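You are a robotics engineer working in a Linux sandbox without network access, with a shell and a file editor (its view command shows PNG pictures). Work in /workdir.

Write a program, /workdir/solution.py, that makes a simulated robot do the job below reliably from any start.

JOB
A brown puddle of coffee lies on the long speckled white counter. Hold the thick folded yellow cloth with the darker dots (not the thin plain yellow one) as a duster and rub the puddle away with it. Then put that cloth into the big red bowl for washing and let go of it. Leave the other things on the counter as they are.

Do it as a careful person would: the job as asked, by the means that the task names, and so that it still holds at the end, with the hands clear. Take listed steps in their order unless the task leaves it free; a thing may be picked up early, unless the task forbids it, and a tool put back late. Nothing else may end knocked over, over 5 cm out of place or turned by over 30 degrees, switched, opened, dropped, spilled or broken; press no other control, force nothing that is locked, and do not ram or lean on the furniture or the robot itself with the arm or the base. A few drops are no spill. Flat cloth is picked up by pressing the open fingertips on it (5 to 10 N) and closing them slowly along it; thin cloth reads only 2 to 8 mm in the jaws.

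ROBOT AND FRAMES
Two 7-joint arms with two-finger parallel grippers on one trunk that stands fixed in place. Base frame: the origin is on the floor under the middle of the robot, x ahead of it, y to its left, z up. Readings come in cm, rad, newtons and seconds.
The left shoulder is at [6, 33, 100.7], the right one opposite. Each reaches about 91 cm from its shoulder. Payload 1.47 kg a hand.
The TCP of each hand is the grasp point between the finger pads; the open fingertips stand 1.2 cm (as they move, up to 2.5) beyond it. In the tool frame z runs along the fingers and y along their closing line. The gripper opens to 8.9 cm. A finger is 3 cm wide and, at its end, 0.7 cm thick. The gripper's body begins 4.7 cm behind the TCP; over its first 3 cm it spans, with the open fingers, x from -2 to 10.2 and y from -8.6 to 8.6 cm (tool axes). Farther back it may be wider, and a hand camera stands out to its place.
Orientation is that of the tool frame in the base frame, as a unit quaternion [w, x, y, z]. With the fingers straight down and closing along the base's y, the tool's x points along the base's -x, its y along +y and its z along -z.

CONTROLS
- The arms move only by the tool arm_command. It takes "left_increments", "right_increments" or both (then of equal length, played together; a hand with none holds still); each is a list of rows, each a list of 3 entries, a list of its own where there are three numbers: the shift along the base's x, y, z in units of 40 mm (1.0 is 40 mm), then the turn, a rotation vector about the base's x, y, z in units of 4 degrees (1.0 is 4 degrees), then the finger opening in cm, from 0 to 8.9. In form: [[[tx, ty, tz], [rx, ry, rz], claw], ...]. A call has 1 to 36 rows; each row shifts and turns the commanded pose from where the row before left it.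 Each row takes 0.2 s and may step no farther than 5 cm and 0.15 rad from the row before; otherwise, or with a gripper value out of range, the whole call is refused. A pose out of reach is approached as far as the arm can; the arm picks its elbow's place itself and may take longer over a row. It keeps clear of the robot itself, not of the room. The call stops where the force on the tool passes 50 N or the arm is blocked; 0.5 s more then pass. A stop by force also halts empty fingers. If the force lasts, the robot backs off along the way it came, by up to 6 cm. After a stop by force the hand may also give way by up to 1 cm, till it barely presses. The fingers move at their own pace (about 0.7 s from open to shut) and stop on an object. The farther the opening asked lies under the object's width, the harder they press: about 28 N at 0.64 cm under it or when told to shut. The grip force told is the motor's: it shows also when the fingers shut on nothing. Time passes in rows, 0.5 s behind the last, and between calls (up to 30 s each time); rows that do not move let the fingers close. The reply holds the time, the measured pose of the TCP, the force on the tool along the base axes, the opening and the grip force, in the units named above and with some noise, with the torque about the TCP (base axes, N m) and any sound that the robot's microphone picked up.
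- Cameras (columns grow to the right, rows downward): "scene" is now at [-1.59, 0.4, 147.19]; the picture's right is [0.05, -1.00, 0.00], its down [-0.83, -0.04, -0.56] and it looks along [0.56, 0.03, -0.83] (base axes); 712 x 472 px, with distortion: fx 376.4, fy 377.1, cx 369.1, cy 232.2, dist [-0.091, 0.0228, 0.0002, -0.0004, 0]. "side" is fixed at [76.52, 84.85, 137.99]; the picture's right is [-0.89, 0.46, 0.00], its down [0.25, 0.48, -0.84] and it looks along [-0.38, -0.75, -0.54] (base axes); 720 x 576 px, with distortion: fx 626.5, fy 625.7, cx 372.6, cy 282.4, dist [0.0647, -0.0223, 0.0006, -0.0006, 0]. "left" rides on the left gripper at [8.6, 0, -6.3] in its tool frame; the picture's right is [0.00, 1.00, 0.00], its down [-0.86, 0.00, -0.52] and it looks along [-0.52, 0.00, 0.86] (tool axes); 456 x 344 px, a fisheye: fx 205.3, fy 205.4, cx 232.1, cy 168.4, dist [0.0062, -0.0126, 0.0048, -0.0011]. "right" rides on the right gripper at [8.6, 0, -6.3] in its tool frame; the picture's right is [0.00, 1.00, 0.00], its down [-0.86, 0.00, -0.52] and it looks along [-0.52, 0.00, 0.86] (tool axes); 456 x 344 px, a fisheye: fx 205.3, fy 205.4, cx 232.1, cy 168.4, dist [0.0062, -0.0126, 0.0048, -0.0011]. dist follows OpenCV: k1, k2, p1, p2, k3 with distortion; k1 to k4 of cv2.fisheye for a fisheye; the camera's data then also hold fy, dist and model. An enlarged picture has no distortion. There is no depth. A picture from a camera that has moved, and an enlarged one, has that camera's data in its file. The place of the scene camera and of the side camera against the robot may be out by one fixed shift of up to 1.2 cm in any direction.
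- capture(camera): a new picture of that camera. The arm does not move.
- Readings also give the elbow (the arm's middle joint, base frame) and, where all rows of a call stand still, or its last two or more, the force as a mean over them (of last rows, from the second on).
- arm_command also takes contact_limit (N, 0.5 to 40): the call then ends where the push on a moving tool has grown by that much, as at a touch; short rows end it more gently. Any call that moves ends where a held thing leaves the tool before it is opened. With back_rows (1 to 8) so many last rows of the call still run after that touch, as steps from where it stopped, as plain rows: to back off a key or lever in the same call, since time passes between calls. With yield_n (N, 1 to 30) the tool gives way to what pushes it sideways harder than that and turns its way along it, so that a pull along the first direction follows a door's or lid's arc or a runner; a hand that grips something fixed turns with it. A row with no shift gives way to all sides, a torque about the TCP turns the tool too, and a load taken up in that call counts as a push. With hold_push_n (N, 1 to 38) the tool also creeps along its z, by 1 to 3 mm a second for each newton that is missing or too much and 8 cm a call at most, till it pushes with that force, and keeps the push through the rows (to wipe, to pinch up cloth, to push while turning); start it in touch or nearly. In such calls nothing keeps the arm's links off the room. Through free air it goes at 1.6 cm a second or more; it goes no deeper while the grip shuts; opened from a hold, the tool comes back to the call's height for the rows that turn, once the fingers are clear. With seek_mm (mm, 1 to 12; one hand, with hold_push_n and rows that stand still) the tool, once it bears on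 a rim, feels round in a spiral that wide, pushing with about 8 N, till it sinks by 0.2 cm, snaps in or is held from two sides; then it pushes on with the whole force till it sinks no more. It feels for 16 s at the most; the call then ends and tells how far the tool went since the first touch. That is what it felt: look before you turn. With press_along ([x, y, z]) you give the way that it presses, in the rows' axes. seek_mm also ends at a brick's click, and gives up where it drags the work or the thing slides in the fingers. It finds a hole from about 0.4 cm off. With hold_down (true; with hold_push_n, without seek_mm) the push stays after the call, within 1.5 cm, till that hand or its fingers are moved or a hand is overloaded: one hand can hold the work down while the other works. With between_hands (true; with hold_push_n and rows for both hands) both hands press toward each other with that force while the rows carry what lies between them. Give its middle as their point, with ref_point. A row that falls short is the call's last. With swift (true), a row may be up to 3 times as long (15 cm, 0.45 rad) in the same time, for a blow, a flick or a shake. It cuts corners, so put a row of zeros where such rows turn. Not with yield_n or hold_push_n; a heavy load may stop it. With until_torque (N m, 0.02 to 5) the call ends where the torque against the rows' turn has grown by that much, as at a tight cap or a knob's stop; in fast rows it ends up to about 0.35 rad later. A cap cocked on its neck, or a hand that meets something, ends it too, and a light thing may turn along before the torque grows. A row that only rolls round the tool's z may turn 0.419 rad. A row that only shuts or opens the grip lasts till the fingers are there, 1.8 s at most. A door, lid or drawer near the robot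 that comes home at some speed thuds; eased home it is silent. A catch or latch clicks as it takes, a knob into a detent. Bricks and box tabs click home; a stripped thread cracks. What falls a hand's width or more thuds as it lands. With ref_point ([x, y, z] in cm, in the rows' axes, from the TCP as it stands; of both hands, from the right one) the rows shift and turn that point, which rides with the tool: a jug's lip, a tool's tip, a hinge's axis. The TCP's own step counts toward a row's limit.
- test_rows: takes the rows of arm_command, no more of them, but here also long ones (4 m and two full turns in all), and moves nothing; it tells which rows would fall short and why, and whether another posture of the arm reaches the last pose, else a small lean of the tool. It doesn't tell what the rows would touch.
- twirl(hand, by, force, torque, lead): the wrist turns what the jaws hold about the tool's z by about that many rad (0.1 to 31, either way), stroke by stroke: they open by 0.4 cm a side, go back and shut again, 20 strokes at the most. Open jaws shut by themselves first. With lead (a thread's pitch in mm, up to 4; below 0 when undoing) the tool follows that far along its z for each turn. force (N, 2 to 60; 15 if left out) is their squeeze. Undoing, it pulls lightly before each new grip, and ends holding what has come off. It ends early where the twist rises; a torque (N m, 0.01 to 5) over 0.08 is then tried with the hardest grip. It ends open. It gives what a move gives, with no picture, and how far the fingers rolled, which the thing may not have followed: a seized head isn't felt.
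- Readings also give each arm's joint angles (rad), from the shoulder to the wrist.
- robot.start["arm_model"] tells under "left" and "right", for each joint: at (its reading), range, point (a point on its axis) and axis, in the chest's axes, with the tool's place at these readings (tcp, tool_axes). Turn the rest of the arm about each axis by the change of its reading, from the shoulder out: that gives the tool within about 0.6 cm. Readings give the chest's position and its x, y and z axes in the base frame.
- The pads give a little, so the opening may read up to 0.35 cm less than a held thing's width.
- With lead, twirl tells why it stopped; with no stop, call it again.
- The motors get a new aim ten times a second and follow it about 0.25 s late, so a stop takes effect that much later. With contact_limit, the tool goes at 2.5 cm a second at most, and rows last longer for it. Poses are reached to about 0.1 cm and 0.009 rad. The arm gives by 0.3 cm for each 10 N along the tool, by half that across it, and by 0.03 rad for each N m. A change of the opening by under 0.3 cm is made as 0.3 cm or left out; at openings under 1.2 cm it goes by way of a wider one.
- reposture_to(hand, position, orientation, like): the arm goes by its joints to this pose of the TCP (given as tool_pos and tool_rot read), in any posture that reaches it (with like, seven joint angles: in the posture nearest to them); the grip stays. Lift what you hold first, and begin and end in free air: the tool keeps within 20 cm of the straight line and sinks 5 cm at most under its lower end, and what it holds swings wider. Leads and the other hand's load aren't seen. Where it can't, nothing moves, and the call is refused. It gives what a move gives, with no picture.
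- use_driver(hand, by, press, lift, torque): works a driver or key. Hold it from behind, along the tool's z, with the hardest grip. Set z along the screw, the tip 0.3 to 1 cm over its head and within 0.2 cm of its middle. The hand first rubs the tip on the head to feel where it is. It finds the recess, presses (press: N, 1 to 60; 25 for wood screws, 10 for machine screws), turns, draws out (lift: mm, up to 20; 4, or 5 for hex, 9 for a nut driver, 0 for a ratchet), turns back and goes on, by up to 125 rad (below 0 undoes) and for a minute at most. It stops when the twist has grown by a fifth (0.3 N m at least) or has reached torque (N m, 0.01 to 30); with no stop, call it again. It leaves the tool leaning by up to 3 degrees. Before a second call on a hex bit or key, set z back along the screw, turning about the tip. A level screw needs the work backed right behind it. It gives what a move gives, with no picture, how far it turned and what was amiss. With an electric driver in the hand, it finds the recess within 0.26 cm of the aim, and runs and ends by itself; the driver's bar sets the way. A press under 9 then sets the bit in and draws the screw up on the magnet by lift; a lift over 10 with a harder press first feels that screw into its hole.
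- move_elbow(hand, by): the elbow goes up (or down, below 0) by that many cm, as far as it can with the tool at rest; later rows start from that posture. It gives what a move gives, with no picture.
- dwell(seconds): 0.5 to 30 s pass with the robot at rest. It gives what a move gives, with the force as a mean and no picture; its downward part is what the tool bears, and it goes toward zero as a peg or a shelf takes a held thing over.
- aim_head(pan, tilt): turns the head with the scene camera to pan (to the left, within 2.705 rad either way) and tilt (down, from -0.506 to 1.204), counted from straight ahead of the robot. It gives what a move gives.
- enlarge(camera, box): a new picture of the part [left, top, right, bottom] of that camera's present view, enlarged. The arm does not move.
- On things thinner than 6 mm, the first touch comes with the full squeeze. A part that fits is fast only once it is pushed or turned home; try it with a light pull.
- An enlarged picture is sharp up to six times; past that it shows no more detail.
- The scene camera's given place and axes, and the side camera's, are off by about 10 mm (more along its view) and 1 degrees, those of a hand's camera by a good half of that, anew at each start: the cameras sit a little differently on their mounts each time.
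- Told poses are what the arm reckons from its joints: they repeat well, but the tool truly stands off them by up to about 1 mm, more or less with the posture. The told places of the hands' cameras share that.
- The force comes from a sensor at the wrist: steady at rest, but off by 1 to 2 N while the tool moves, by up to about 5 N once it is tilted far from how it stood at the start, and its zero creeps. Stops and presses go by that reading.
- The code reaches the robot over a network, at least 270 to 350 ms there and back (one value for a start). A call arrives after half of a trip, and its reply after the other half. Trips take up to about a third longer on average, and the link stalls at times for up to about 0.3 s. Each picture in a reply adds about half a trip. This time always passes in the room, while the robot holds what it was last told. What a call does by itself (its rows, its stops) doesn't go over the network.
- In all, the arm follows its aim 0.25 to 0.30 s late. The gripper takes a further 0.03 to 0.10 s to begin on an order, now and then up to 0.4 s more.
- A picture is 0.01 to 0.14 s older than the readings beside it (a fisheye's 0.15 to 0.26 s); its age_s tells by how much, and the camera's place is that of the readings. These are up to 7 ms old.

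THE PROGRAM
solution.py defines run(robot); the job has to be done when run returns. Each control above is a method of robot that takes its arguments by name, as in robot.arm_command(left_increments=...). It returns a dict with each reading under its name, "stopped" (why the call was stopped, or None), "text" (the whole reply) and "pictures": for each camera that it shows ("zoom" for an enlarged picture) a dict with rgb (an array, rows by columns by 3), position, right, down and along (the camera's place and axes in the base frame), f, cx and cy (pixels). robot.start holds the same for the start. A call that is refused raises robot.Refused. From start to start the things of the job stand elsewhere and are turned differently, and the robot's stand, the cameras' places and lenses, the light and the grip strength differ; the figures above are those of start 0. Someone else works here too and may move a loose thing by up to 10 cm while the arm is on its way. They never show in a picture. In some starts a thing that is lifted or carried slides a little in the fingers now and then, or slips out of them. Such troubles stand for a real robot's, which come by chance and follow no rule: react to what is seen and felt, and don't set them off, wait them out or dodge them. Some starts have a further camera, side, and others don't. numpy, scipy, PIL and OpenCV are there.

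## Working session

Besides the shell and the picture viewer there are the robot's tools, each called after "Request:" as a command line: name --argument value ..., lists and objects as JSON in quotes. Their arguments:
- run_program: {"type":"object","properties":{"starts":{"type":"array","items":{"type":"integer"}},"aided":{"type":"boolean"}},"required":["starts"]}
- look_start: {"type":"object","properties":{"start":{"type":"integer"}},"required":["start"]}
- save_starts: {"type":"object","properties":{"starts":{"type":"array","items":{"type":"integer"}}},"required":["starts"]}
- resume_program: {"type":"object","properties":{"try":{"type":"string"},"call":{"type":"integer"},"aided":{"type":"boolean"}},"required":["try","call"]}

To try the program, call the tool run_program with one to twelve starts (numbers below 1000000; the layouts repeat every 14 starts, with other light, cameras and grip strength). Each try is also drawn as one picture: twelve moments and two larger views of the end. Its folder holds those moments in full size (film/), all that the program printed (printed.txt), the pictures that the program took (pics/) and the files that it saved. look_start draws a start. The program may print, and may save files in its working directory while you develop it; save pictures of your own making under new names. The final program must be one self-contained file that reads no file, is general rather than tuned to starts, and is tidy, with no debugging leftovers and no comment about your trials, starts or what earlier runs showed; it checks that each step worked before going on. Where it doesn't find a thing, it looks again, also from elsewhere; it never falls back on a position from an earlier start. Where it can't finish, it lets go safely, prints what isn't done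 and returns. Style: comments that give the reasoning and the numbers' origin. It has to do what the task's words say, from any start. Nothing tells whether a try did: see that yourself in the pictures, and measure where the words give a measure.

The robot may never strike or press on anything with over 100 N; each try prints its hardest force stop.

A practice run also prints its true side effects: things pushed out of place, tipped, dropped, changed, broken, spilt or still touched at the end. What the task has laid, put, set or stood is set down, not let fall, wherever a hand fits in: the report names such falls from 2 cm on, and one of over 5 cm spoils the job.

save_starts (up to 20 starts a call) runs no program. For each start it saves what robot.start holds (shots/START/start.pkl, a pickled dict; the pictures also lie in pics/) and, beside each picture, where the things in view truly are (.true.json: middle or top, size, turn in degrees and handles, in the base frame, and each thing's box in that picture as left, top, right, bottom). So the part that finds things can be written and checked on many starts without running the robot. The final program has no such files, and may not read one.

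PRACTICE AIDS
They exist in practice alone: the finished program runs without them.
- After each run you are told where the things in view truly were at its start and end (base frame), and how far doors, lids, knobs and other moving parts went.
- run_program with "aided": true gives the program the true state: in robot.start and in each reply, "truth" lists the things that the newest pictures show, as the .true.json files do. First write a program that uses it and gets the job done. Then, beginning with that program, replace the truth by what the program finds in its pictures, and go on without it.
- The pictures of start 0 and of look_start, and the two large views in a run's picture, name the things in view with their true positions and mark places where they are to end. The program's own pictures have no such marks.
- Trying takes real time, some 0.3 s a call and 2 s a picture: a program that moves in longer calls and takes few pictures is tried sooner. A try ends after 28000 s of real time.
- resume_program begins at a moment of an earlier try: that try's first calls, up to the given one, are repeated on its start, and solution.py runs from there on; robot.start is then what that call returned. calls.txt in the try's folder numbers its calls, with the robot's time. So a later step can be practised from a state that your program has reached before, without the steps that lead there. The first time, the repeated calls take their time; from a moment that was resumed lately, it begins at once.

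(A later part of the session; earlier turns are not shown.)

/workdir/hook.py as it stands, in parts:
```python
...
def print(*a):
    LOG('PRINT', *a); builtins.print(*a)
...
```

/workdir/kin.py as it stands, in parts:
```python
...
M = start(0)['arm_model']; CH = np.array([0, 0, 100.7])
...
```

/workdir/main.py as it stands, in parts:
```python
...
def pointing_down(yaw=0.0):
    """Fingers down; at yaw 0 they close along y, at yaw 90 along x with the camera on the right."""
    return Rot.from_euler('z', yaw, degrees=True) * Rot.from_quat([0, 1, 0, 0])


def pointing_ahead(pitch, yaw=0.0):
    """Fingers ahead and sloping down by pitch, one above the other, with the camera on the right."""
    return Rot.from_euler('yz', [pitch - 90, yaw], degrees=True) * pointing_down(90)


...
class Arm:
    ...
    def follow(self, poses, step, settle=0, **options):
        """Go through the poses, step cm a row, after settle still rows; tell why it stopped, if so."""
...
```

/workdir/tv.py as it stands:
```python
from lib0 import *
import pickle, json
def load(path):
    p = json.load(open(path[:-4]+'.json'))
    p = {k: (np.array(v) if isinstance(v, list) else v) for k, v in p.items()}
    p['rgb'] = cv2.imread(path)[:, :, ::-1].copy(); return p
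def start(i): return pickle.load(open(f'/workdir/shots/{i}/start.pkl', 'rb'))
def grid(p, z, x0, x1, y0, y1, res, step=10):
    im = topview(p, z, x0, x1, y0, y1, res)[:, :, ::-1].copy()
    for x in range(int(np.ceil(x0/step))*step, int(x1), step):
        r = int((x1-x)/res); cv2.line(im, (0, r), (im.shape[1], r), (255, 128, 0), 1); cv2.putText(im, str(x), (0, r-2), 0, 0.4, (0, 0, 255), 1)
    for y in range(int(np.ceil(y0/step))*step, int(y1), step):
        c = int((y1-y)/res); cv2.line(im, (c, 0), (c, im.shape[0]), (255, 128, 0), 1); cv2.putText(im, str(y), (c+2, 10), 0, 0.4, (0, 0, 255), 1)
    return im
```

```bash
cd /workdir && cut -c1-200 runs/034_start4008/log.txt | awk '/DROP/{f=1} f' | head -190; ls runs/034_start4008 runs/034_start2006; cat kin.py | head -60
```

```text
DROP put_in_bowl 2 0.8721817473250846
      arm l t=94 [58.15 -5.72 90.11] w 0.0 F [ 0.1  0.1 -0.3] elb [ 30.  36. 118.] the held thing left the tool
      T {'fold': ([58.0, -11.3, 81.0], -80.0, 0)}
      arm l t=95 [58.15 -5.72 90.11] w 0.0 F [ 0.   0.2 -0.2] elb [ 30.  36. 118.] 
PRINT Setback: the cloth is not in the fingers.
recover top 80.07910723774101
fetch_back top 80.07910723774101
      arm l t=97 [ 58.22  -5.67 109.63] w 4.0 F [ 0.9  0.5 -0.5] elb [ 27.  34. 122.] 
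      arm l t=101 [ 57.02  -5.14 109.62] w 4.0 F [ 0.7  0.1 -0.3] elb [ 27.  18. 116.] 
look_into_bowl top 80.07910723774101
    find_bowl [55.6 29.2]
    find_cloth c [ 57.6 -11.6] yaw 9 d 14.9 w 14.1 n 22
  -> look_into_bowl c [ 57.6 -11.6] yaw 9 d 14.9 w 14.1 n 22
let_go top 80.07910723774101
      arm l t=106 [ 35.63  16.33 120.01] w 8.84 F [ 0.5  0.5 -0.5] elb [ -2.  29. 129.] 
slide_cloth_to_edge top 80.07910723774101
look_at_cloth top 80.07910723774101
      arm r t=109 [ 55.56 -15.96 101.73] w 8.88 F [-0.1 -0.5 -0.3] elb [ 18. -36. 128.] [ 2.49 -0.31 -2.01  1.7  -0.29  1.31 -2.09] 
    find_cloth c [ 57.4 -10.9] yaw 9 d 16.1 w 15.5 n 27
    find_edge 46.052547
    find_puddle None
  -> look_at_cloth c [ 57.4 -10.9] yaw 9 d 16.1 w 15.5 n 27
touch_down top 80.07910723774101
      arm r t=112 [ 57.34 -10.9   94.19] w 8.88 F [-0.1 -0.2 -0.2] elb [ 24. -36. 124.] [ 2.71 -0.54 -2.1   1.68 -0.49  1.21 -2.1 ] 
      arm r t=114 [ 57.33 -10.79  84.64] w 8.88 F [-0.4 -0.3  0.1] elb [ 26. -37. 122.] [ 2.76 -0.65 -2.2   1.8  -0.62  1.01 -2.02] 
      arm r t=116 [ 57.31 -10.87  83.22] w 8.88 F [-0.1 -0.3  0.7] elb [ 27. -37. 122.] [ 2.77 -0.68 -2.21  1.81 -0.65  0.99 -2.  ] stopped in row 6 (right hand): the force on the tool changed by as m
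  -> touch_down True
    find_cloth c [ 57.08 -10.45] yaw 14 d 14.6 w 15.0 n 12
drag top 80.07910723774101
      arm r t=120 [ 51.21 -16.66  83.17] w 8.96 F [1.4 0.9 6.1] elb [ 21. -39. 126.] [ 2.45 -0.46 -2.06  2.16 -0.56  0.82 -1.94] 
      T {'fold': ([52.4, -16.5, 81.0], -86.0, 0)}
      arm r t=121 [ 50.91 -16.77  88.76] w 8.88 F [-0.1  0.1 -0.2] elb [ 17. -38. 128.] [ 2.31 -0.35 -1.9   2.12 -0.41  0.95 -2.04] 
look_at_cloth top 80.07910723774101
      arm r t=124 [ 55.58 -20.94 101.65] w 8.88 F [-0.2 -0.2  0. ] elb [ 17. -38. 128.] [ 2.24 -0.32 -1.84  1.76 -0.32  1.31 -2.15] 
    find_cloth c [ 51.96 -16.1 ] yaw 2 d 16.3 w 15.3 n 27
    find_edge 46.152546
    find_puddle None
  -> look_at_cloth c [ 51.96 -16.1 ] yaw 2 d 16.3 w 15.3 n 27
  -> slide_cloth_to_edge c [ 51.96 -16.1 ] yaw 2 d 16.3 w 15.3 n 27
grip_cloth top 80.07910723774101
    find_bowl [55.6 29.8]
      rep r t=127 [ 54.14 -38.13 110.08] w 8.88 F [-1.4 -0.8  0.6] elb [ 13. -52. 122.] [ 1.69 -0.67 -1.94  1.64  0.63  1.62 -1.88] 
      arm r t=129 [ 63.08 -38.12 107.1 ] w 8.88 F [-1.3 -0.7  0.5] elb [ 22. -53. 116.] [ 2.04 -0.93 -2.08  1.26  0.5   1.6  -1.77] 
      arm l t=133 [ 41.02  -2.22 105.1 ] w 6.96 F [ 0.8  0.7 -0.3] elb [ 14.  31. 129.] 
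      arm l t=135 [ 38.08 -13.06  97.01] w 6.96 F [-0.5  0.   0.2] elb [  1.  22. 128.] 
      arm l t=137 [ 39.38 -16.09  81.31] w 6.96 F [ 0.1 -0.1 -0.3] elb [ -8.   8. 110.] 
check_cloth_stays top 80.07910723774101
    find_cloth c [ 52.8  -17.24] yaw 4 d 16.4 w 16.2 n 23
      arm l t=140 [ 44.27 -16.04  81.35] w 6.96 F [0. 0. 0.] elb [ -4.   7. 110.] 
      arm l t=143 [ 46.2  -16.04  81.34] w 6.96 F [-0.2  0.4 -0.3] elb [ -3.   6. 110.] stopped in row 8 (left hand): the force on the tool changed by as much as was asked; the commanded pose now lies
      arm l t=146 [ 45.26 -16.12  83.79] w 2.04 F [ 0.6 -0.3  2. ] elb [ -4.   7. 112.] 
      T {'fold': ([52.8, -16.5, 82.3], -88.0, 1)}
      arm l t=147 [ 45.25 -16.12  83.77] w 2.0 F [-0.1  0.3  2.8] elb [ -4.   7. 112.] 
check_cloth_stays top 80.07910723774101
    find_cloth c [ 53.17 -17.41] yaw 1 d 16.8 w 16.0 n 20
put_in_bowl top 80.07910723774101
lifting_place top 80.07910723774101
  -> lifting_place (np.float32(58.152546), np.float32(-5.7320275))
      arm l t=151 [ 51.16 -16.19  87.05] w 2.0 F [ 0.2  0.1 -0.6] elb [ 12.  12. 121.] 
      T {'fold': ([56.7, -16.6, 83.5], -89.0, 12)}
      arm l t=155 [58.13 -5.65 90.12] w 2.04 F [ 0.3  0.2 -0.5] elb [ 22.  23. 124.] 
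      T {'fold': ([57.9, -10.3, 85.2], -178.0, 35)}
      arm l t=158 [ 58.16  -5.71 109.71] w 2.04 F [ 0.3  0.3 -0.9] elb [ 19.  22. 125.] 
      T {'fold': ([58.0, -6.3, 100.9], -178.0, 72)}
      arm l t=162 [ 58.16  14.57 109.66] w 2.04 F [ 0.3  0.5 -0.7] elb [ 31.  17. 103.] 
      T {'fold': ([58.1, 13.8, 100.8], -178.0, 70)}
      arm l t=163 [ 58.15  14.55 109.75] w 2.04 F [ 0.4  0.2 -0.6] elb [ 31.  17. 103.] 
      arm l t=164 [ 58.15  14.55 109.75] w 2.04 F [ 0.3  0.2 -0.6] elb [ 31.  17. 103.] 
PRINT Setback: the left hand did not get to [ 58.  30. 110.]: out of reach.
recover top 80.07910723774101
let_go top 80.07910723774101
lifting_place top 80.07910723774101
  -> lifting_place (np.float32(58.152546), np.float32(-5.7320275))
      arm l t=172 [55.1  -9.14 87.2 ] w 2.04 F [ 0.2  0.1 -0.6] elb [ 7.  4. 97.] 
      T {'fold': ([58.5, -13.6, 83.5], -140.0, 13)}
      arm l t=174 [ 51.12 -13.85  86.2 ] w 2.04 F [ 0.4  0.4 -0.3] elb [ 2.  4. 97.] 
      T {'fold': ([56.7, -14.0, 83.3], -88.0, 3)}
      arm l t=176 [ 51.14 -13.82  86.19] w 6.99 F [ 0.2  0.4 -0.2] elb [ 2.  4. 97.] 
      T {'fold': ([56.8, -14.0, 82.3], -88.0, 0)}
      arm l t=180 [ 38.25 -13.78  86.22] w 6.99 F [ 0.5  0.2 -0.4] elb [ -7.  10. 115.] 
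      T {'fold': ([57.0, -14.0, 81.0], -90.0, 0)}
      arm l t=182 [ 38.19 -13.79 105.08] w 6.99 F [0.  0.2 0.1] elb [  6.  13. 123.] 
      arm l t=186 [ 35.61  16.23 120.06] w 8.64 F [-0.2 -0.4  0.2] elb [ -2.  28. 129.] 
slide_cloth_to_edge top 80.07910723774101
look_at_cloth top 80.07910723774101
      arm r t=191 [ 55.7  -20.41 101.86] w 8.88 F [-0.2 -0.2 -0.2] elb [ 16. -37. 128.] [ 2.33 -0.28 -1.94  1.74 -0.27  1.31 -2.18] 
    find_cloth c [ 56.44 -13.62] yaw -1 d 16.4 w 15.4 n 27
    find_edge 46.052547
    find_puddle None
  -> look_at_cloth c [ 56.44 -13.62] yaw -1 d 16.4 w 15.4 n 27
touch_down top 80.07910723774101
      arm r t=193 [ 56.35 -13.56  94.07] w 8.88 F [0.  0.1 0. ] elb [ 22. -37. 126.] [ 2.58 -0.48 -2.03  1.78 -0.47  1.17 -2.06] 
      arm r t=194 [ 56.49 -13.63  84.58] w 8.88 F [0.  0.3 0. ] elb [ 25. -38. 123.] [ 2.66 -0.61 -2.16  1.89 -0.61  0.98 -1.97] 
      arm r t=196 [ 56.48 -13.71  83.21] w 8.88 F [-0.3  0.   0.6] elb [ 25. -38. 123.] [ 2.67 -0.63 -2.18  1.9  -0.64  0.95 -1.95] stopped in row 7 (right hand): the force on the tool changed by as m
  -> touch_down True
    find_cloth c [ 55.98 -13.51] yaw 0 d 14.6 w 14.8 n 13
drag top 80.07910723774101
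      arm r t=200 [ 51.43 -16.76  83.17] w 8.96 F [1.6 0.3 6.1] elb [ 21. -40. 125.] [ 2.43 -0.49 -2.03  2.15 -0.6   0.84 -2.  ] 
      T {'fold': ([52.3, -16.5, 81.0], -87.0, 0)}
      arm r t=201 [ 51.21 -16.99  88.65] w 8.88 F [ 0.2 -0.6 -0.1] elb [ 18. -39. 127.] [ 2.29 -0.39 -1.87  2.11 -0.46  0.96 -2.09] 
look_at_cloth top 80.07910723774101
      arm r t=203 [ 55.47 -20.81 101.87] w 8.88 F [-0.1 -0.1 -0.4] elb [ 17. -39. 128.] [ 2.23 -0.35 -1.81  1.75 -0.34  1.33 -2.13] 
    find_cloth c [ 51.95 -16.04] yaw 2 d 16.1 w 15.5 n 26
    find_edge 46.152546
    find_puddle None
  -> look_at_cloth c [ 51.95 -16.04] yaw 2 d 16.1 w 15.5 n 26
touch_down top 80.07910723774101
      arm r t=205 [ 51.92 -15.99  94.06] w 8.88 F [-0.1 -0.4  0.1] elb [ 17. -38. 128.] [ 2.25 -0.35 -1.78  2.   -0.39  1.1  -2.13] 
      arm r t=206 [ 51.92 -16.03  84.59] w 8.88 F [-0.4  0.1 -0.1] elb [ 21. -40. 125.] [ 2.44 -0.49 -2.02  2.1  -0.58  0.9  -2.02] 
      arm r t=208 [ 51.98 -16.09  83.23] w 8.88 F [-0.1 -0.3  0.4] elb [ 22. -40. 125.] [ 2.47 -0.52 -2.05  2.11 -0.62  0.87 -1.99] stopped in row 6 (right hand): the force on the tool changed by as m
  -> touch_down True
    find_cloth c [ 51.21 -16.02] yaw 3 d 14.7 w 14.9 n 14
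drag top 80.07910723774101
      arm r t=211 [ 51.32 -16.78  83.19] w 8.92 F [1.4 0.5 6.1] elb [ 21. -40. 125.] [ 2.43 -0.49 -2.02  2.15 -0.6   0.86 -1.97] 
      T {'fold': ([51.7, -17.1, 81.0], -89.0, 0)}
      arm r t=212 [ 51.09 -16.89  88.86] w 8.88 F [-0.1 -0.3  0. ] elb [ 18. -39. 127.] [ 2.29 -0.39 -1.86  2.11 -0.46  0.97 -2.06] 
look_at_cloth top 80.07910723774101
      arm r t=214 [ 55.61 -21.04 101.78] w 8.88 F [-0.1 -0.2 -0.1] elb [ 17. -39. 128.] [ 2.21 -0.35 -1.8   1.75 -0.35  1.32 -2.13] 
    find_cloth c [ 51.21 -16.75] yaw 0 d 16.2 w 15.4 n 26
    find_edge 46.052547
    find_puddle None
  -> look_at_cloth c [ 51.21 -16.75] yaw 0 d 16.2 w 15.4 n 26
  -> slide_cloth_to_edge c [ 51.21 -16.75] yaw 0 d 16.2 w 15.4 n 26
grip_cloth top 80.07910723774101
    find_bowl [55.6 29.8]
      rep r t=218 [ 54.04 -38.72 110.06] w 8.88 F [-1.  -0.8  0.6] elb [ 13. -52. 122.] [ 1.7  -0.67 -1.97  1.62  0.63  1.64 -1.89] 
      arm r t=220 [ 63.03 -38.83 107.18] w 8.88 F [-1.2 -1.   0.7] elb [ 22. -53. 116.] [ 2.05 -0.94 -2.09  1.23  0.5   1.62 -1.77] 
      arm l t=225 [ 41.11  -2.62 105.07] w 7.16 F [0.4 0.4 0. ] elb [  5.  20. 128.] 
      arm l t=228 [ 38.09 -13.81  97.06] w 7.16 F [ 0.4  0.3 -0.3] elb [ -7.  17. 122.] 
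      arm l t=231 [ 39.14 -16.89  81.35] w 7.16 F [ 0.2 -0.1 -0.5] elb [ -8.   8. 110.] 
check_cloth_stays top 80.07910723774101
    find_cloth c [ 52.1  -17.75] yaw 1 d 16.4 w 16.3 n 25
      arm l t=234 [ 44.14 -16.76  81.36] w 7.16 F [ 0.3 -0.2 -0.3] elb [ -4.   7. 110.] 
      arm l t=236 [ 46.2  -16.77  81.38] w 6.92 F [-2.4  0.9  0.6] elb [ -2.   6. 110.] stopped in row 9 (left hand): the force on the tool changed by as much as was asked; the commanded pose now lies
      arm l t=239 [ 45.27 -16.66  83.7 ] w 2.04 F [ 0.1 -0.1 -0.2] elb [ -3.   7. 111.] 
      T {'fold': ([52.4, -17.1, 82.3], -90.0, 1)}
      arm l t=241 [ 45.28 -16.67  83.7 ] w 2.0 F [0.3 0.  0. ] elb [ -3.   7. 111.] 
check_cloth_stays top 80.07910723774101
    find_cloth c [ 52.81 -17.85] yaw 0 d 16.8 w 16.2 n 20
put_in_bowl top 80.07910723774101
lifting_place top 80.07910723774101
  -> lifting_place (np.float32(58.052547), np.float32(-5.7320275))
      arm l t=244 [ 50.96 -16.8   87.1 ] w 2.0 F [-0.1  0.  -0.6] elb [ 11.  11. 120.] 
      T {'fold': ([56.2, -17.2, 83.6], -90.0, 16)}
      arm l t=248 [58.08 -5.77 90.05] w 2.04 F [-0.3 -0.4 -0.8] elb [ 22.  23. 124.] 
      T {'fold': ([58.1, -10.4, 85.2], -178.0, 36)}
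      arm l t=251 [ 58.12  -5.63 109.57] w 2.04 F [ 0.5  0.2 -0.8] elb [ 19.  23. 125.] 
      T {'fold': ([58.1, -6.2, 100.8], -178.0, 72)}
      arm l t=255 [ 58.16  14.65 109.69] w 2.04 F [ 0.4  0.2 -0.6] elb [ 31.  17. 103.] 
      T {'fold': ([58.3, 14.0, 100.9], -178.0, 71)}
      arm l t=256 [ 58.18  14.74 109.72] w 2.04 F [ 0.2  0.2 -0.7] elb [ 31.  17. 103.] 
      arm l t=257 [ 58.18  14.73 109.72] w 2.04 F [ 0.3  0.1 -0.7] elb [ 31.  17. 103.] 
PRINT Setback: the left hand did not get to [ 58.  30. 110.]: out of reach.
recover top 80.07910723774101
let_go top 80.07910723774101
lifting_place top 80.07910723774101
  -> lifting_place (np.float32(58.052547), np.float32(-5.7320275))
      arm l t=265 [54.99 -9.26 87.34] w 2.0 F [ 0.2  0.2 -0.1] elb [ 7.  4. 97.] 
      T {'fold': ([58.7, -13.8, 83.5], -140.0, 10)}
      arm l t=268 [ 51.   -13.83  86.46] w 2.04 F [1.  0.5 2.3] elb [ 1.  4. 97.] 
      T {'fold': ([56.9, -13.8, 83.2], -88.0, 3)}
      arm l t=270 [ 51.05 -13.8   86.23] w 7.05 F [ 0.   0.  -0.1] elb [ 2.  4. 97.] 
      T {'fold': ([57.0, -13.8, 81.0], -88.0, 0)}
      arm l t=274 [ 38.05 -13.81  86.26] w 7.05 F [0.2 0.1 0. ] elb [ -7.  10. 114.] 
      arm l t=276 [ 38.1  -13.75 105.13] w 7.05 F [ 0.2  0.3 -0.3] elb [  6.  13. 123.] 
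      arm l t=280 [ 35.47  16.22 120.07] w 8.76 F [ 0.6  0.3 -0.2] elb [ -2.  27. 129.] 
slide_cloth_to_edge top 80.07910723774101
look_at_cloth top 80.07910723774101
      arm r t=284 [ 55.53 -21.17 101.81] w 8.88 F [ 0.  -0.8 -0.3] elb [ 16. -37. 129.] [ 2.29 -0.26 -1.93  1.76 -0.25  1.3  -2.2 ] 
    find_cloth c [ 56.41 -13.45] yaw 0 d 16.0 w 15.4 n 26
    find_edge 46.152546
    find_puddle None
  -> look_at_cloth c [ 56.41 -13.45] yaw 0 d 16.0 w 15.4 n 26
touch_down top 80.07910723774101
      arm r t=287 [ 56.48 -13.23  93.93] w 8.88 F [ 0.  -0.1  0. ] elb [ 22. -37. 125.] [ 2.6  -0.48 -2.05  1.78 -0.47  1.17 -2.06] 
      arm r t=288 [ 56.39 -13.47  84.58] w 8.88 F [ 0.  -0.4  0.1] elb [ 25. -38. 123.] [ 2.66 -0.6  -2.17  1.89 -0.61  0.97 -1.98] 
      arm r t=290 [ 56.42 -13.48  83.22] w 8.88 F [-0.4 -0.1  0.4] elb [ 25. -38. 123.] [ 2.67 -0.63 -2.18  1.9  -0.64  0.95 -1.96] stopped in row 7 (right hand): the force on the tool changed by as m
  -> touch_down True
    find_cloth c [ 56.12 -13.03] yaw 5 d 14.7 w 14.9 n 15
drag top 80.07910723774101
      arm r t=294 [ 51.28 -16.71  83.16] w 8.96 F [1.9 0.9 7.8] elb [ 21. -40. 126.] [ 2.43 -0.48 -2.03  2.16 -0.59  0.83 -2.  ] 
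      T {'fold': ([52.2, -16.5, 81.0], -87.0, 0)}
      arm r t=295 [ 51.01 -16.81  88.65] w 8.88 F [-0.2 -0.6 -0.4] elb [ 18. -39. 127.] [ 2.3  -0.38 -1.87  2.12 -0.45  0.96 -2.09] 
look_at_cloth top 80.07910723774101
      arm r t=297 [ 55.64 -20.97 101.82] w 8.88 F [0.2 0.1 0. ] elb [ 17. -38. 128.] [ 2.24 -0.33 -1.83  1.75 -0.33  1.32 -2.15] 
    find_cloth c [ 51.83 -16.14] yaw 2 d 16.1 w 15.4 n 26
    find_edge 46.052547
    find_puddle None
  -> look_at_cloth c [ 51.83 -16.14] yaw 2 d 16.1 w 15.4 n 26
touch_down top 80.07910723774101
runs/034_start2006:
calls.txt
film
film.png
log.txt
pics
printed.txt
solution.py

runs/034_start4008:
calls.txt
film
film.png
log.txt
pics
printed.txt
solution.py
from tv import *
M = start(0)['arm_model']; CH = np.array([0, 0, 100.7])
def fk(h, q):
    m = M[h]; R = np.eye(3); t = np.zeros(3); pts = []; axs = []
    for a, p, q0, qi in zip(m['axis'], m['point'], m['at'], q):
        a = np.array(a); a = a/np.linalg.norm(a); p = np.array(p)
        pts.append(R@p+t+CH); axs.append(R@a)
        Ri = Rot.from_rotvec(a*(qi-q0)).as_matrix()
        t = R@(p-Ri@p)+t; R = R@Ri
    return R@np.array(m['tcp'])+t+CH, R@np.array(m['tool_axes']).T, np.array(pts), np.array(axs)
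def ik(h, p, R, q, it=100):
    q = np.array(q, float); R = R.as_matrix()
    for _ in range(it):
        P, Rc, pts, axs = fk(h, q)
        e = np.r_[(p-P)/30, Rot.from_matrix(R@Rc.T).as_rotvec()]
        if np.linalg.norm(e) < 1e-4: return q, True
        J = np.vstack([np.cross(axs, P-pts).T/30, axs.T])
        dq = J.T@np.linalg.solve(J@J.T+1e-3*np.eye(6), e); q += dq*min(1, 0.3/np.abs(dq).max())
    return q, False
def aim(yaw, pitch, roll):
    # fingers point along yaw, pitched down; roll=+1: camera on the left side
    return Rot.from_euler('z', yaw, degrees=True)*Rot.from_euler('y', pitch-90, degrees=True)*down(-90*roll)
def follow(h, poses, q):
    P, R, _, _ = fk(h, q); R = Rot.from_matrix(R)
    for p, R1 in poses:
        rv = (R1*R.inv()).as_rotvec()
        for s in np.linspace(0, 1, 21)[1:]:
            q, ok = ik(h, P+(np.array(p)-P)*s, Rot.from_rotvec(rv*s)*R, q)
        P = np.array(p, float); R = R1
        _, _, pts, _ = fk(h, q)
        print(ok, np.round(q, 2), 'elbow', pts[3].round(), 'wrist', pts[4].round())
    return q
if __name__ == '__main__':
    print(np.round(aim(0, 10, 1).as_matrix(), 2))
    for roll in (1, -1):
      for yaw in (0, -25):
        print('left', roll, yaw)
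        follow('left', [([35, 0, 100], aim(yaw, 90, roll)), ([30, -10, 95], aim(yaw, 45, roll)), ([27, -15, 84], aim(yaw, 15, roll)), ([32, -17, 81], aim(yaw, 15, roll)),
           ([40, -17, 90], aim(yaw, 45, roll)), ([45, 0, 90], aim(0, 45, roll)), ([45, 10, 105], aim(60, 45, roll)), ([47, 30, 93], aim(60, 40, roll))], M['left']['at'])
```

```bash
cd /workdir && for s in 4008 4001 4002; do echo == $s; cut -c1-140 runs/033_start$s/log.txt | grep -E "arm l|^[a-z]" | awk '/grip_cloth/{f=1} f'; done; python3 - <<'E'
import pickle
s=pickle.load(open('shots/0/start.pkl','rb'))
import pprint
pprint.pprint(s['arm_model']['left'])
print([k for k in s])
E
```

```text
== 4008
grip_cloth top 80.07910723774101
      arm l t=30 [ 41.22  -3.34 105.08] w 6.96 F [0.1 0.2 0. ] elb [ 11.  27. 129.] 
      arm l t=32 [ 38.18 -14.39  97.08] w 6.96 F [0.1 0.4 0.2] elb [  9.  26. 129.] 
      arm l t=34 [ 39.27 -17.51  81.35] w 6.96 F [ 0.2  0.1 -0.2] elb [  9.  13. 123.] 
check_cloth_stays top 80.07910723774101
      arm l t=37 [ 44.37 -17.38  81.37] w 6.96 F [-0.3  0.  -0.2] elb [ 10.  11. 120.] 
      arm l t=40 [ 46.19 -17.42  81.42] w 6.96 F [-1.3  0.   1.1] elb [ 11.  11. 120.] stopped in row 9 (left hand): the force on the tool c
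      arm l t=43 [ 45.21 -17.36  83.64] w 2.04 F [0.  0.  0.1] elb [ 10.  12. 121.] 
      arm l t=44 [ 45.21 -17.35  83.64] w 2.04 F [-0.1  0.1  0. ] elb [ 10.  12. 121.] 
check_cloth_stays top 80.07910723774101
rub top 80.07910723774101
      arm l t=48 [ 53.28 -17.35  86.25] w 2.04 F [ 0.2  0.2 -0.3] elb [ 19.  15. 120.] 
      arm l t=50 [ 53.38 -17.38  85.64] w 2.04 F [ 0.1 -0.2  0.6] elb [ 20.  15. 120.] stopped in row 5 (left hand): the force on the tool c
      arm l t=57 [ 53.35 -17.23  85.58] w 2.04 F [-0.1  1.8  6.1] elb [ 20.  15. 120.] 
      arm l t=65 [ 53.39 -17.15  85.61] w 2.04 F [0.1 1.7 6.5] elb [ 20.  16. 121.] 
      arm l t=72 [ 51.84 -17.31  85.61] w 2.04 F [-0.1  1.6  6.3] elb [ 19.  16. 121.] 
      arm l t=80 [ 50.28 -17.3   85.63] w 2.04 F [-0.1  2.1  6.8] elb [ 19.  16. 122.] 
      arm l t=87 [ 50.29 -17.29  85.64] w 2.04 F [0.  1.9 6.3] elb [ 19.  16. 122.] 
put_in_bowl top 80.07910723774101
lifting_place top 80.07910723774101
      arm l t=89 [ 50.96 -17.34  86.54] w 2.04 F [ 0.2  0.1 -0.3] elb [ 20.  17. 121.] 
      arm l t=93 [58.12 -5.7  90.15] w 2.0 F [ 0.1  0.3 -0.6] elb [ 30.  36. 119.] 
      arm l t=96 [ 58.05  -5.73 109.66] w 2.0 F [ 0.2  0.3 -0.6] elb [ 26.  34. 122.] 
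      arm l t=100 [ 58.26  29.89 109.59] w 2.0 F [ 0.6 -0.4 -0.8] elb [ 17.  48. 124.] 
lower_into_bowl top 80.07910723774101
      arm l t=101 [ 55.6   33.12 109.63] w 2.0 F [ 0.2  0.3 -0.8] elb [ 14.  51. 123.] 
      arm l t=103 [ 55.8   33.18 107.73] w 2.0 F [ 0.3  0.3 -0.6] elb [ 14.  53. 121.] 
      arm l t=110 [55.84 33.19 94.28] w 2.0 F [ 0.2  0.3 -0.4] elb [ 15.  56. 117.] 
      arm l t=112 [55.87 33.23 90.87] w 2.0 F [1.  1.9 3.2] elb [ 15.  57. 116.] 
      arm l t=115 [55.81 33.21 90.68] w 4.0 F [ 0.   0.2 -0.1] elb [ 15.  57. 116.] 
      arm l t=117 [ 55.78  37.14 102.67] w 3.96 F [ 0.3  0.2 -0.3] elb [ 14.  55. 119.] 
      arm l t=119 [ 55.87  34.71 109.62] w 3.96 F [ 0.   0.4 -0.5] elb [ 15.  53. 121.] 
look_into_bowl top 80.07910723774101
withdraw top 80.07910723774101
let_go top 80.07910723774101
      arm l t=122 [ 35.54  16.33 120.01] w 8.84 F [0.4 1.  0.1] elb [  8.  44. 128.] 
== 4001
grip_cloth top 80.02910723774102
      arm l t=30 [ 36.18  -5.21 104.95] w 6.94 F [-0.4  0.3  0.3] elb [ 10.  28. 130.] 
      arm l t=32 [ 33.08 -16.31  97.11] w 6.94 F [ 0.2 -0.1  0.6] elb [  9.  26. 129.] 
      arm l t=34 [ 34.2  -19.31  81.22] w 6.94 F [0.3 0.3 0.9] elb [ 10.  14. 123.] 
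check_cloth_stays top 80.02910723774102
      arm l t=37 [ 39.26 -19.25  81.2 ] w 6.94 F [0.4 0.3 0.7] elb [ 12.  12. 121.] 
      arm l t=40 [ 41.19 -19.25  81.28] w 6.94 F [ 0.1 -0.3  0.9] elb [ 13.  12. 120.] stopped in row 9 (left hand): the force on the tool c
      arm l t=42 [ 40.2  -19.37  83.64] w 2.04 F [ 0.6 -0.1  0.5] elb [ 12.  13. 122.] 
      arm l t=44 [ 40.21 -19.37  83.66] w 2.04 F [0.5 0.  0.5] elb [ 12.  13. 122.] 
check_cloth_stays top 80.02910723774102
rub top 80.02910723774102
      arm l t=48 [ 47.73 -19.39  86.12] w 2.04 F [0.  0.1 0. ] elb [ 19.  16. 121.] 
      arm l t=49 [ 47.74 -19.43  85.42] w 2.01 F [-0.2  0.5  1.3] elb [ 19.  16. 121.] stopped in row 5 (left hand): the force on the tool c
      arm l t=57 [ 47.94 -19.15  85.4 ] w 2.01 F [-0.2  1.8  5.6] elb [ 19.  16. 121.] 
      arm l t=65 [ 47.73 -19.35  85.41] w 2.01 F [-0.2  2.1  6.6] elb [ 19.  16. 121.] 
      arm l t=73 [ 46.24 -19.38  85.37] w 2.01 F [-0.2  2.1  6.6] elb [ 19.  16. 122.] 
      arm l t=80 [ 44.75 -19.31  85.42] w 2.01 F [-0.3  1.5  5.2] elb [ 18.  16. 122.] 
      arm l t=88 [ 44.75 -19.33  85.42] w 2.01 F [0.6 1.7 5.4] elb [ 19.  17. 122.] 
put_in_bowl top 80.02910723774102
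lifting_place top 80.02910723774102
      arm l t=90 [ 45.93 -19.38  86.68] w 2.01 F [-0.2  0.4  0. ] elb [ 19.  17. 122.] 
      arm l t=94 [53.03 -7.   90.06] w 2.01 F [-0.4 -0.5  0.5] elb [ 28.  37. 120.] 
      arm l t=97 [ 53.2   -7.02 109.54] w 2.01 F [ 0.  -0.2  0. ] elb [ 25.  36. 124.] 
      arm l t=101 [ 53.    36.38 109.59] w 2.01 F [ 0.  -0.7  0. ] elb [ 12.  54. 120.] 
lower_into_bowl top 80.02910723774102
      arm l t=102 [ 51.6   39.34 109.66] w 2.01 F [ 0.  -0.3  0.3] elb [ 11.  55. 120.] 
      arm l t=105 [ 52.19  39.58 107.57] w 2.01 F [ 0.  -0.3  0.2] elb [ 11.  56. 119.] 
      arm l t=111 [52.26 39.59 94.07] w 2.01 F [ 0.  -0.4  0.7] elb [ 10.  58. 115.] 
      arm l t=114 [52.22 39.63 90.65] w 2.01 F [ 0.3 -0.2  0.6] elb [ 10.  59. 115.] 
      arm l t=116 [52.21 39.65 90.66] w 3.94 F [ 0.1 -0.3  0.7] elb [ 10.  59. 115.] 
      arm l t=118 [ 52.22  43.6  102.65] w 3.94 F [-0.1 -0.4  0.4] elb [ 10.  58. 116.] 
      arm l t=120 [ 52.22  41.13 109.56] w 3.94 F [-0.1 -0.1  0.6] elb [ 12.  56. 119.] 
look_into_bowl top 80.02910723774102
withdraw top 80.02910723774102
let_go top 80.02910723774102
      arm l t=123 [ 35.48  16.29 114.83] w 8.87 F [0.5 0.  0.1] elb [  8.  46. 128.] 
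== 4002
grip_cloth top 80.04910723774101
      arm l t=27 [ 30.96  -3.02 105.13] w 7.16 F [-0.4  0.3  0.1] elb [  7.  32. 130.] 
      arm l t=29 [ 27.9  -13.97  97.01] w 7.13 F [-0.5 -0.5  0.3] elb [  7.  28. 130.] 
      arm l t=31 [ 29.14 -17.17  81.36] w 7.13 F [-0.9 -0.5  0.6] elb [ 11.  16. 125.] 
check_cloth_stays top 80.04910723774101
      arm l t=34 [ 34.1  -16.97  81.28] w 7.13 F [-0.9 -0.5  0. ] elb [ 12.  14. 122.] 
      arm l t=37 [ 36.28 -16.96  81.24] w 6.91 F [-3.4 -0.2 -1.2] elb [ 13.  14. 122.] stopped in row 10 (left hand): the force on the tool 
      arm l t=40 [ 35.35 -17.02  83.72] w 2.05 F [-1.  -0.2  0.1] elb [ 12.  15. 123.] 
      arm l t=42 [ 35.36 -17.02  83.73] w 2.0 F [-0.8 -0.5  0.3] elb [ 12.  15. 123.] 
check_cloth_stays top 80.04910723774101
rub top 80.04910723774101
      arm l t=45 [ 43.34 -17.06  86.18] w 2.0 F [-0.8 -0.3 -0.2] elb [ 18.  19. 124.] 
      arm l t=47 [ 43.4  -17.1   85.63] w 2.0 F [-0.5  0.1  0.3] elb [ 18.  18. 124.] stopped in row 5 (left hand): the force on the tool ch
      arm l t=55 [ 43.46 -16.92  85.6 ] w 2.05 F [-1.   1.4  5.8] elb [ 18.  18. 124.] 
      arm l t=62 [ 43.48 -16.9   85.61] w 2.05 F [-0.5  1.2  4.7] elb [ 18.  19. 124.] 
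      arm l t=70 [ 41.85 -17.03  85.6 ] w 2.05 F [-1.   1.5  5.3] elb [ 18.  19. 124.] 
      arm l t=77 [ 40.5  -17.09  85.62] w 2.05 F [-1.1  1.1  4.9] elb [ 17.  19. 124.] 
      arm l t=85 [ 40.35 -16.9   85.61] w 2.05 F [-1.1  1.5  5.5] elb [ 17.  19. 124.] 
put_in_bowl top 80.04910723774101
lifting_place top 80.04910723774101
      arm l t=86 [ 40.88 -16.89  86.71] w 2.05 F [-0.6  0.2  0.2] elb [ 17.  20. 125.] 
      arm l t=90 [47.79 -6.17 90.14] w 2.05 F [ 0.4 -0.3  0.9] elb [ 26.  39. 122.] 
      arm l t=93 [ 47.95  -6.05 109.62] w 2.0 F [ 0.7 -0.1  0.8] elb [ 22.  39. 125.] 
      arm l t=97 [ 47.94  23.04 109.58] w 2.0 F [ 0.7 -0.1  0.4] elb [ 12.  55. 120.] 
lower_into_bowl top 80.04910723774101
      arm l t=98 [ 48.47  26.02 109.64] w 2.0 F [0.8 0.1 0.5] elb [ 11.  56. 119.] 
      arm l t=100 [ 48.91  26.01 107.59] w 2.0 F [0.5 0.  0.5] elb [ 11.  56. 119.] 
      arm l t=107 [48.97 25.96 94.15] w 2.0 F [0.7 0.1 0.8] elb [ 11.  58. 116.] 
      arm l t=109 [49.01 25.91 92.81] w 2.0 F [0.7 0.  1.3] elb [ 12.  58. 116.] stopped in row 5 (left hand): the force on the tool changed
      arm l t=111 [49.   25.93 92.82] w 3.97 F [0.6 0.3 1. ] elb [ 12.  58. 116.] 
      arm l t=114 [ 48.9   29.97 104.8 ] w 3.97 F [ 0.6 -0.1  0.9] elb [ 10.  57. 117.] 
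      arm l t=115 [ 48.99  27.47 109.64] w 3.97 F [0.5 0.1 0.7] elb [ 11.  56. 119.] 
look_into_bowl top 80.04910723774101
withdraw top 80.04910723774101
let_go top 80.04910723774101
      arm l t=118 [ 36.6   14.24 111.09] w 8.88 F [-0.3  0.6  0.1] elb [ 10.  46. 127.] 
{'at': [1.20916, -0.53634, -0.48764, 2.01376, -0.2419, 1.60919, -2.37033],
 'axis': [[0.0, 0.0, -1.0],
          [0.9353, 0.3537, 0.0],
          [0.1808, -0.478, -0.8596],
          [0.6838, 0.6892, -0.2394],
          [-0.7161, 0.6968, -0.0394],
          [0.6974, 0.7167, -0.0001],
          [-0.0007, 0.0008, 1.0]],
 'point': [[6.0, 33.0, 0.0],
           [6.0, 33.0, 0.0],
           [0.7, 47.0, 25.19],
           [4.42, 44.15, 27.56],
           [30.03, 21.82, 36.42],
           [30.03, 21.82, 36.42],
           [35.48, 16.51, 26.73]],
 'range': [[-3.05433, 3.05433],
           [-2.02458, 2.05949],
           [-3.05433, 3.05433],
           [-0.05236, 3.15905],
           [-3.05433, 3.05433],
           [-1.65806, 3.10669],
           [-3.05433, 3.05433]],
 'slides': [False, False, False, False, False, False, False],
 'tcp': [35.49, 16.5, 11.75],
 'tool_axes': [[-1.0, 0.0004, -0.0007],
               [0.0004, 1.0, -0.0008],
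               [0.0007, -0.0008, -1.0]]}
['stopped', 'text', 'clock', 'left_tool_pos', 'left_tool_rot', 'left_contact_force', 'left_ft_torque', 'left_gripper_width', 'left_grasp_force', 'left_joint angles', 'left_elbow', 'right_tool_pos', 'right_tool_rot', 'right_contact_force', 'right_ft_torque', 'right_gripper_width', 'right_grasp_force', 'right_joint angles', 'right_elbow', 'chest position', 'chest axes', 'head pan, tilt', 'pictures', 'arm_model']
```

```bash
cd /workdir && head -c 1500 runs/034_start4008/calls.txt; echo; grep -c . runs/034_start4008/calls.txt; grep -n "left" runs/034_start4008/calls.txt | cut -c1-200 | sed -n 15,45p; for i in $(ls shots | sort -n | head -20); do python3 - <<E
import pickle
s=pickle.load(open('shots/$i/start.pkl','rb'))
print($i, s['left_tool_pos'], s['left_joint angles'], s['left_elbow'])
E
done
```

```text
1 3.2 s arm_command
2 3.6 s capture
3 5.3 s arm_command
4 6.6 s arm_command
5 12.3 s arm_command
6 12.6 s capture
7 16.6 s arm_command
8 18.7 s arm_command
9 20.4 s arm_command
10 20.7 s capture
11 21.3 s capture
12 24.0 s reposture_to
13 25.5 s arm_command
14 29.7 s arm_command
15 32.0 s arm_command
16 34.1 s arm_command
17 34.5 s capture
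18 36.8 s arm_command
19 39.3 s arm_command
20 42.2 s arm_command
21 43.9 s arm_command
22 44.3 s capture
23 47.6 s arm_command
24 49.4 s arm_command
25 49.7 s capture
26 56.8 s arm_command
27 57.1 s capture
28 64.2 s arm_command
29 64.6 s capture
30 71.7 s arm_command
31 72.0 s capture
32 79.1 s arm_command
33 79.4 s capture
34 86.5 s arm_command
35 86.9 s capture
36 88.4 s arm_command
37 93.7 s arm_command
38 95.2 s arm_command
39 97.0 s arm_command
40 101.2 s arm_command
41 101.6 s capture
42 105.5 s arm_command
43 109.4 s arm_command
44 109.7 s capture
45 112.2 s arm_command
46 113.7 s arm_command
47 115.9 s arm_command
48 116.2 s capture
49 119.5 s arm_command
50 121.0 s arm_command
51 123.5 s arm_command
52 123.8 s capture
53 124.4 s capture
54 126.7 s reposture_to
55 129.0 s arm_command
56 132.8 s arm_command
57 135.2 s arm_command
58 137.4 s arm_command
59 137.8 s capture
60 140.2 s arm_command
61 142.8 s arm_command
62 145.7 s arm_command
63 147.3 s arm_command
64 147.7 s capture
65 150.7 s arm_command
66 154.6 s arm_command
67 157.5 s arm_command
68 161.6 s arm_command
69 162.7 s arm_command
70 163.8 s arm_command
71 171.9 s arm_c
207
0 [35.5, 16.5, 112.46] [1.21, -0.536, -0.487, 2.014, -0.243, 1.609, -2.37] [4.39, 44.09, 128.32]
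1 [34.62, 18.24, 119.57] [0.822, -0.442, -0.23, 1.784, -0.099, 1.787, -2.55] [1.5, 39.6, 129.4]
2 [34.41, 18.68, 119.98] [1.175, -0.506, -0.445, 1.772, -0.218, 1.827, -2.419] [4.2, 43.1, 128.61]
3 [33.23, 20.71, 118.09] [1.283, -0.642, -0.494, 1.887, -0.297, 1.826, -2.344] [4.49, 46.99, 126.89]
4 [36.29, 14.68, 118.09] [0.82, -0.353, -0.202, 1.766, -0.07, 1.723, -2.524] [3.21, 37.6, 130.0]
5 [40.12, 23.01, 110.74] [0.791, -0.445, -0.382, 2.032, -0.161, 1.527, -2.693] [1.59, 40.2, 129.2]
6 [38.53, 6.98, 110.43] [0.721, -0.202, -0.04, 1.864, -0.009, 1.482, -2.461] [5.6, 33.7, 130.49]
7 [37.65, 10.49, 119.07] [0.827, -0.22, -0.171, 1.62, -0.038, 1.744, -2.489] [5.7, 34.61, 130.42]
8 [37.13, 12.38, 118.36] [0.695, -0.279, -0.086, 1.7, -0.023, 1.719, -2.534] [3.99, 35.29, 130.31]
9 [36.95, 12.99, 116.14] [0.71, -0.323, -0.105, 1.805, -0.033, 1.656, -2.534] [3.11, 36.19, 130.12]
10 [36.79, 13.53, 114.65] [1.201, -0.405, -0.473, 1.869, -0.182, 1.635, -2.393] [5.6, 40.59, 129.5]
11 [36.83, 13.3, 110.64] [1.021, -0.4, -0.353, 2.005, -0.134, 1.515, -2.44] [4.0, 39.81, 129.61]
12 [36.88, 13.17, 113.91] [0.829, -0.354, -0.199, 1.892, -0.068, 1.597, -2.501] [3.19, 37.61, 129.99]
13 [36.93, 13.07, 119.52] [0.698, -0.281, -0.096, 1.667, -0.028, 1.756, -2.541] [3.91, 35.4, 130.29]
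14 [34.65, 18.28, 112.24] [0.89, -0.534, -0.29, 2.063, -0.143, 1.595, -2.505] [0.48, 42.2, 128.49]
15 [34.82, 17.99, 120.96] [1.014, -0.436, -0.351, 1.717, -0.152, 1.831, -2.489] [3.39, 40.7, 129.3]
16 [36.52, 14.15, 114.6] [0.86, -0.379, -0.23, 1.888, -0.086, 1.623, -2.501] [3.0, 38.4, 129.79]
17 [35.96, 15.44, 117.76] [0.841, -0.382, -0.223, 1.798, -0.084, 1.717, -2.522] [2.8, 38.4, 129.82]
18 [37.26, 12.07, 120.46] [0.794, -0.244, -0.162, 1.6, -0.038, 1.782, -2.512] [5.21, 35.09, 130.4]
19 [36.52, 14.12, 120.06] [1.014, -0.326, -0.34, 1.667, -0.11, 1.782, -2.475] [5.01, 37.91, 130.0]
```

```bash
cd /workdir && cat > k2.py <<'E'
from kin import *
import main as m
np.set_printoptions(precision=2, suppress=True, linewidth=200)
for edge in (36,46):
    print('edge', edge)
    q=follow('left', [([edge-5,-3,105], m.pointing_ahead(90)), ([edge-8,-14,97], m.pointing_ahead(50,-15)), ([edge-1,-17,83.6], m.pointing_ahead(30)), ([edge+6,-17,86], m.pointing_ahead(60)),
      ([edge+12,-6,90], m.pointing_ahead(60,-90)),([edge+12,-6,110], m.pointing_ahead(60,-90)),([edge+11,-5,110], m.pointing_down(90))], M['left']['at'])
E
python3 k2.py
```

```text
edge 36
True [ 1.1  -0.14 -0.13  1.95 -0.02  1.33 -0.59] elbow [  7.  32. 130.] wrist [ 27.   3. 130.]
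True [ 1.19 -0.02  0.13  2.22 -0.9   0.79  0.1 ] elbow [  7.  29. 130.] wrist [ 15.  -3. 116.]
True [ 1.29  0.52  0.06  1.97 -1.42  1.05  0.82] elbow [ 11.  14. 123.] wrist [ 16. -12. 101.]
True [ 0.9   0.48  0.18  1.82 -0.83  0.76  0.08] elbow [ 16.  18. 124.] wrist [ 30.  -9. 108.]
True [-0.5   0.64  1.23  2.08 -0.32  0.53 -2.32] elbow [ 25.  38. 123.] wrist [ 43.  11. 109.]
True [-0.69  0.49  1.58  1.73 -0.15  1.02 -2.3 ] elbow [ 20.  38. 127.] wrist [ 43.  11. 129.]
True [ 0.07  0.45  0.97  1.24 -0.37  1.62 -0.6 ] elbow [ 21.  28. 126.] wrist [ 43.   1. 135.]
edge 46
True [ 1.14  0.08 -0.35  1.71  0.03  1.35 -0.79] elbow [ 11.  27. 130.] wrist [ 36.   2. 130.]
True [ 1.32  0.08 -0.23  2.12 -0.89  0.63 -0.08] elbow [  9.  26. 129.] wrist [ 24.  -2. 116.]
True [ 1.42  0.63 -0.34  1.85 -1.38  0.76  0.72] elbow [ 11.  12. 121.] wrist [ 26. -11. 100.]
True [ 0.94  0.63 -0.02  1.59 -0.65  0.69 -0.19] elbow [ 19.  16. 121.] wrist [ 38. -10. 107.]
True [-0.28  0.79  1.03  1.69 -0.31  0.71 -2.45] elbow [ 29.  35. 119.] wrist [ 52.  11. 109.]
True [-0.25  0.64  1.15  1.29 -0.2   1.18 -2.4 ] elbow [ 26.  33. 123.] wrist [ 52.  11. 129.]
False [ 0.62  0.78  0.08  0.52 -0.06  1.83 -0.91] elbow [ 26.  19. 118.] wrist [ 50.   0. 134.]
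```

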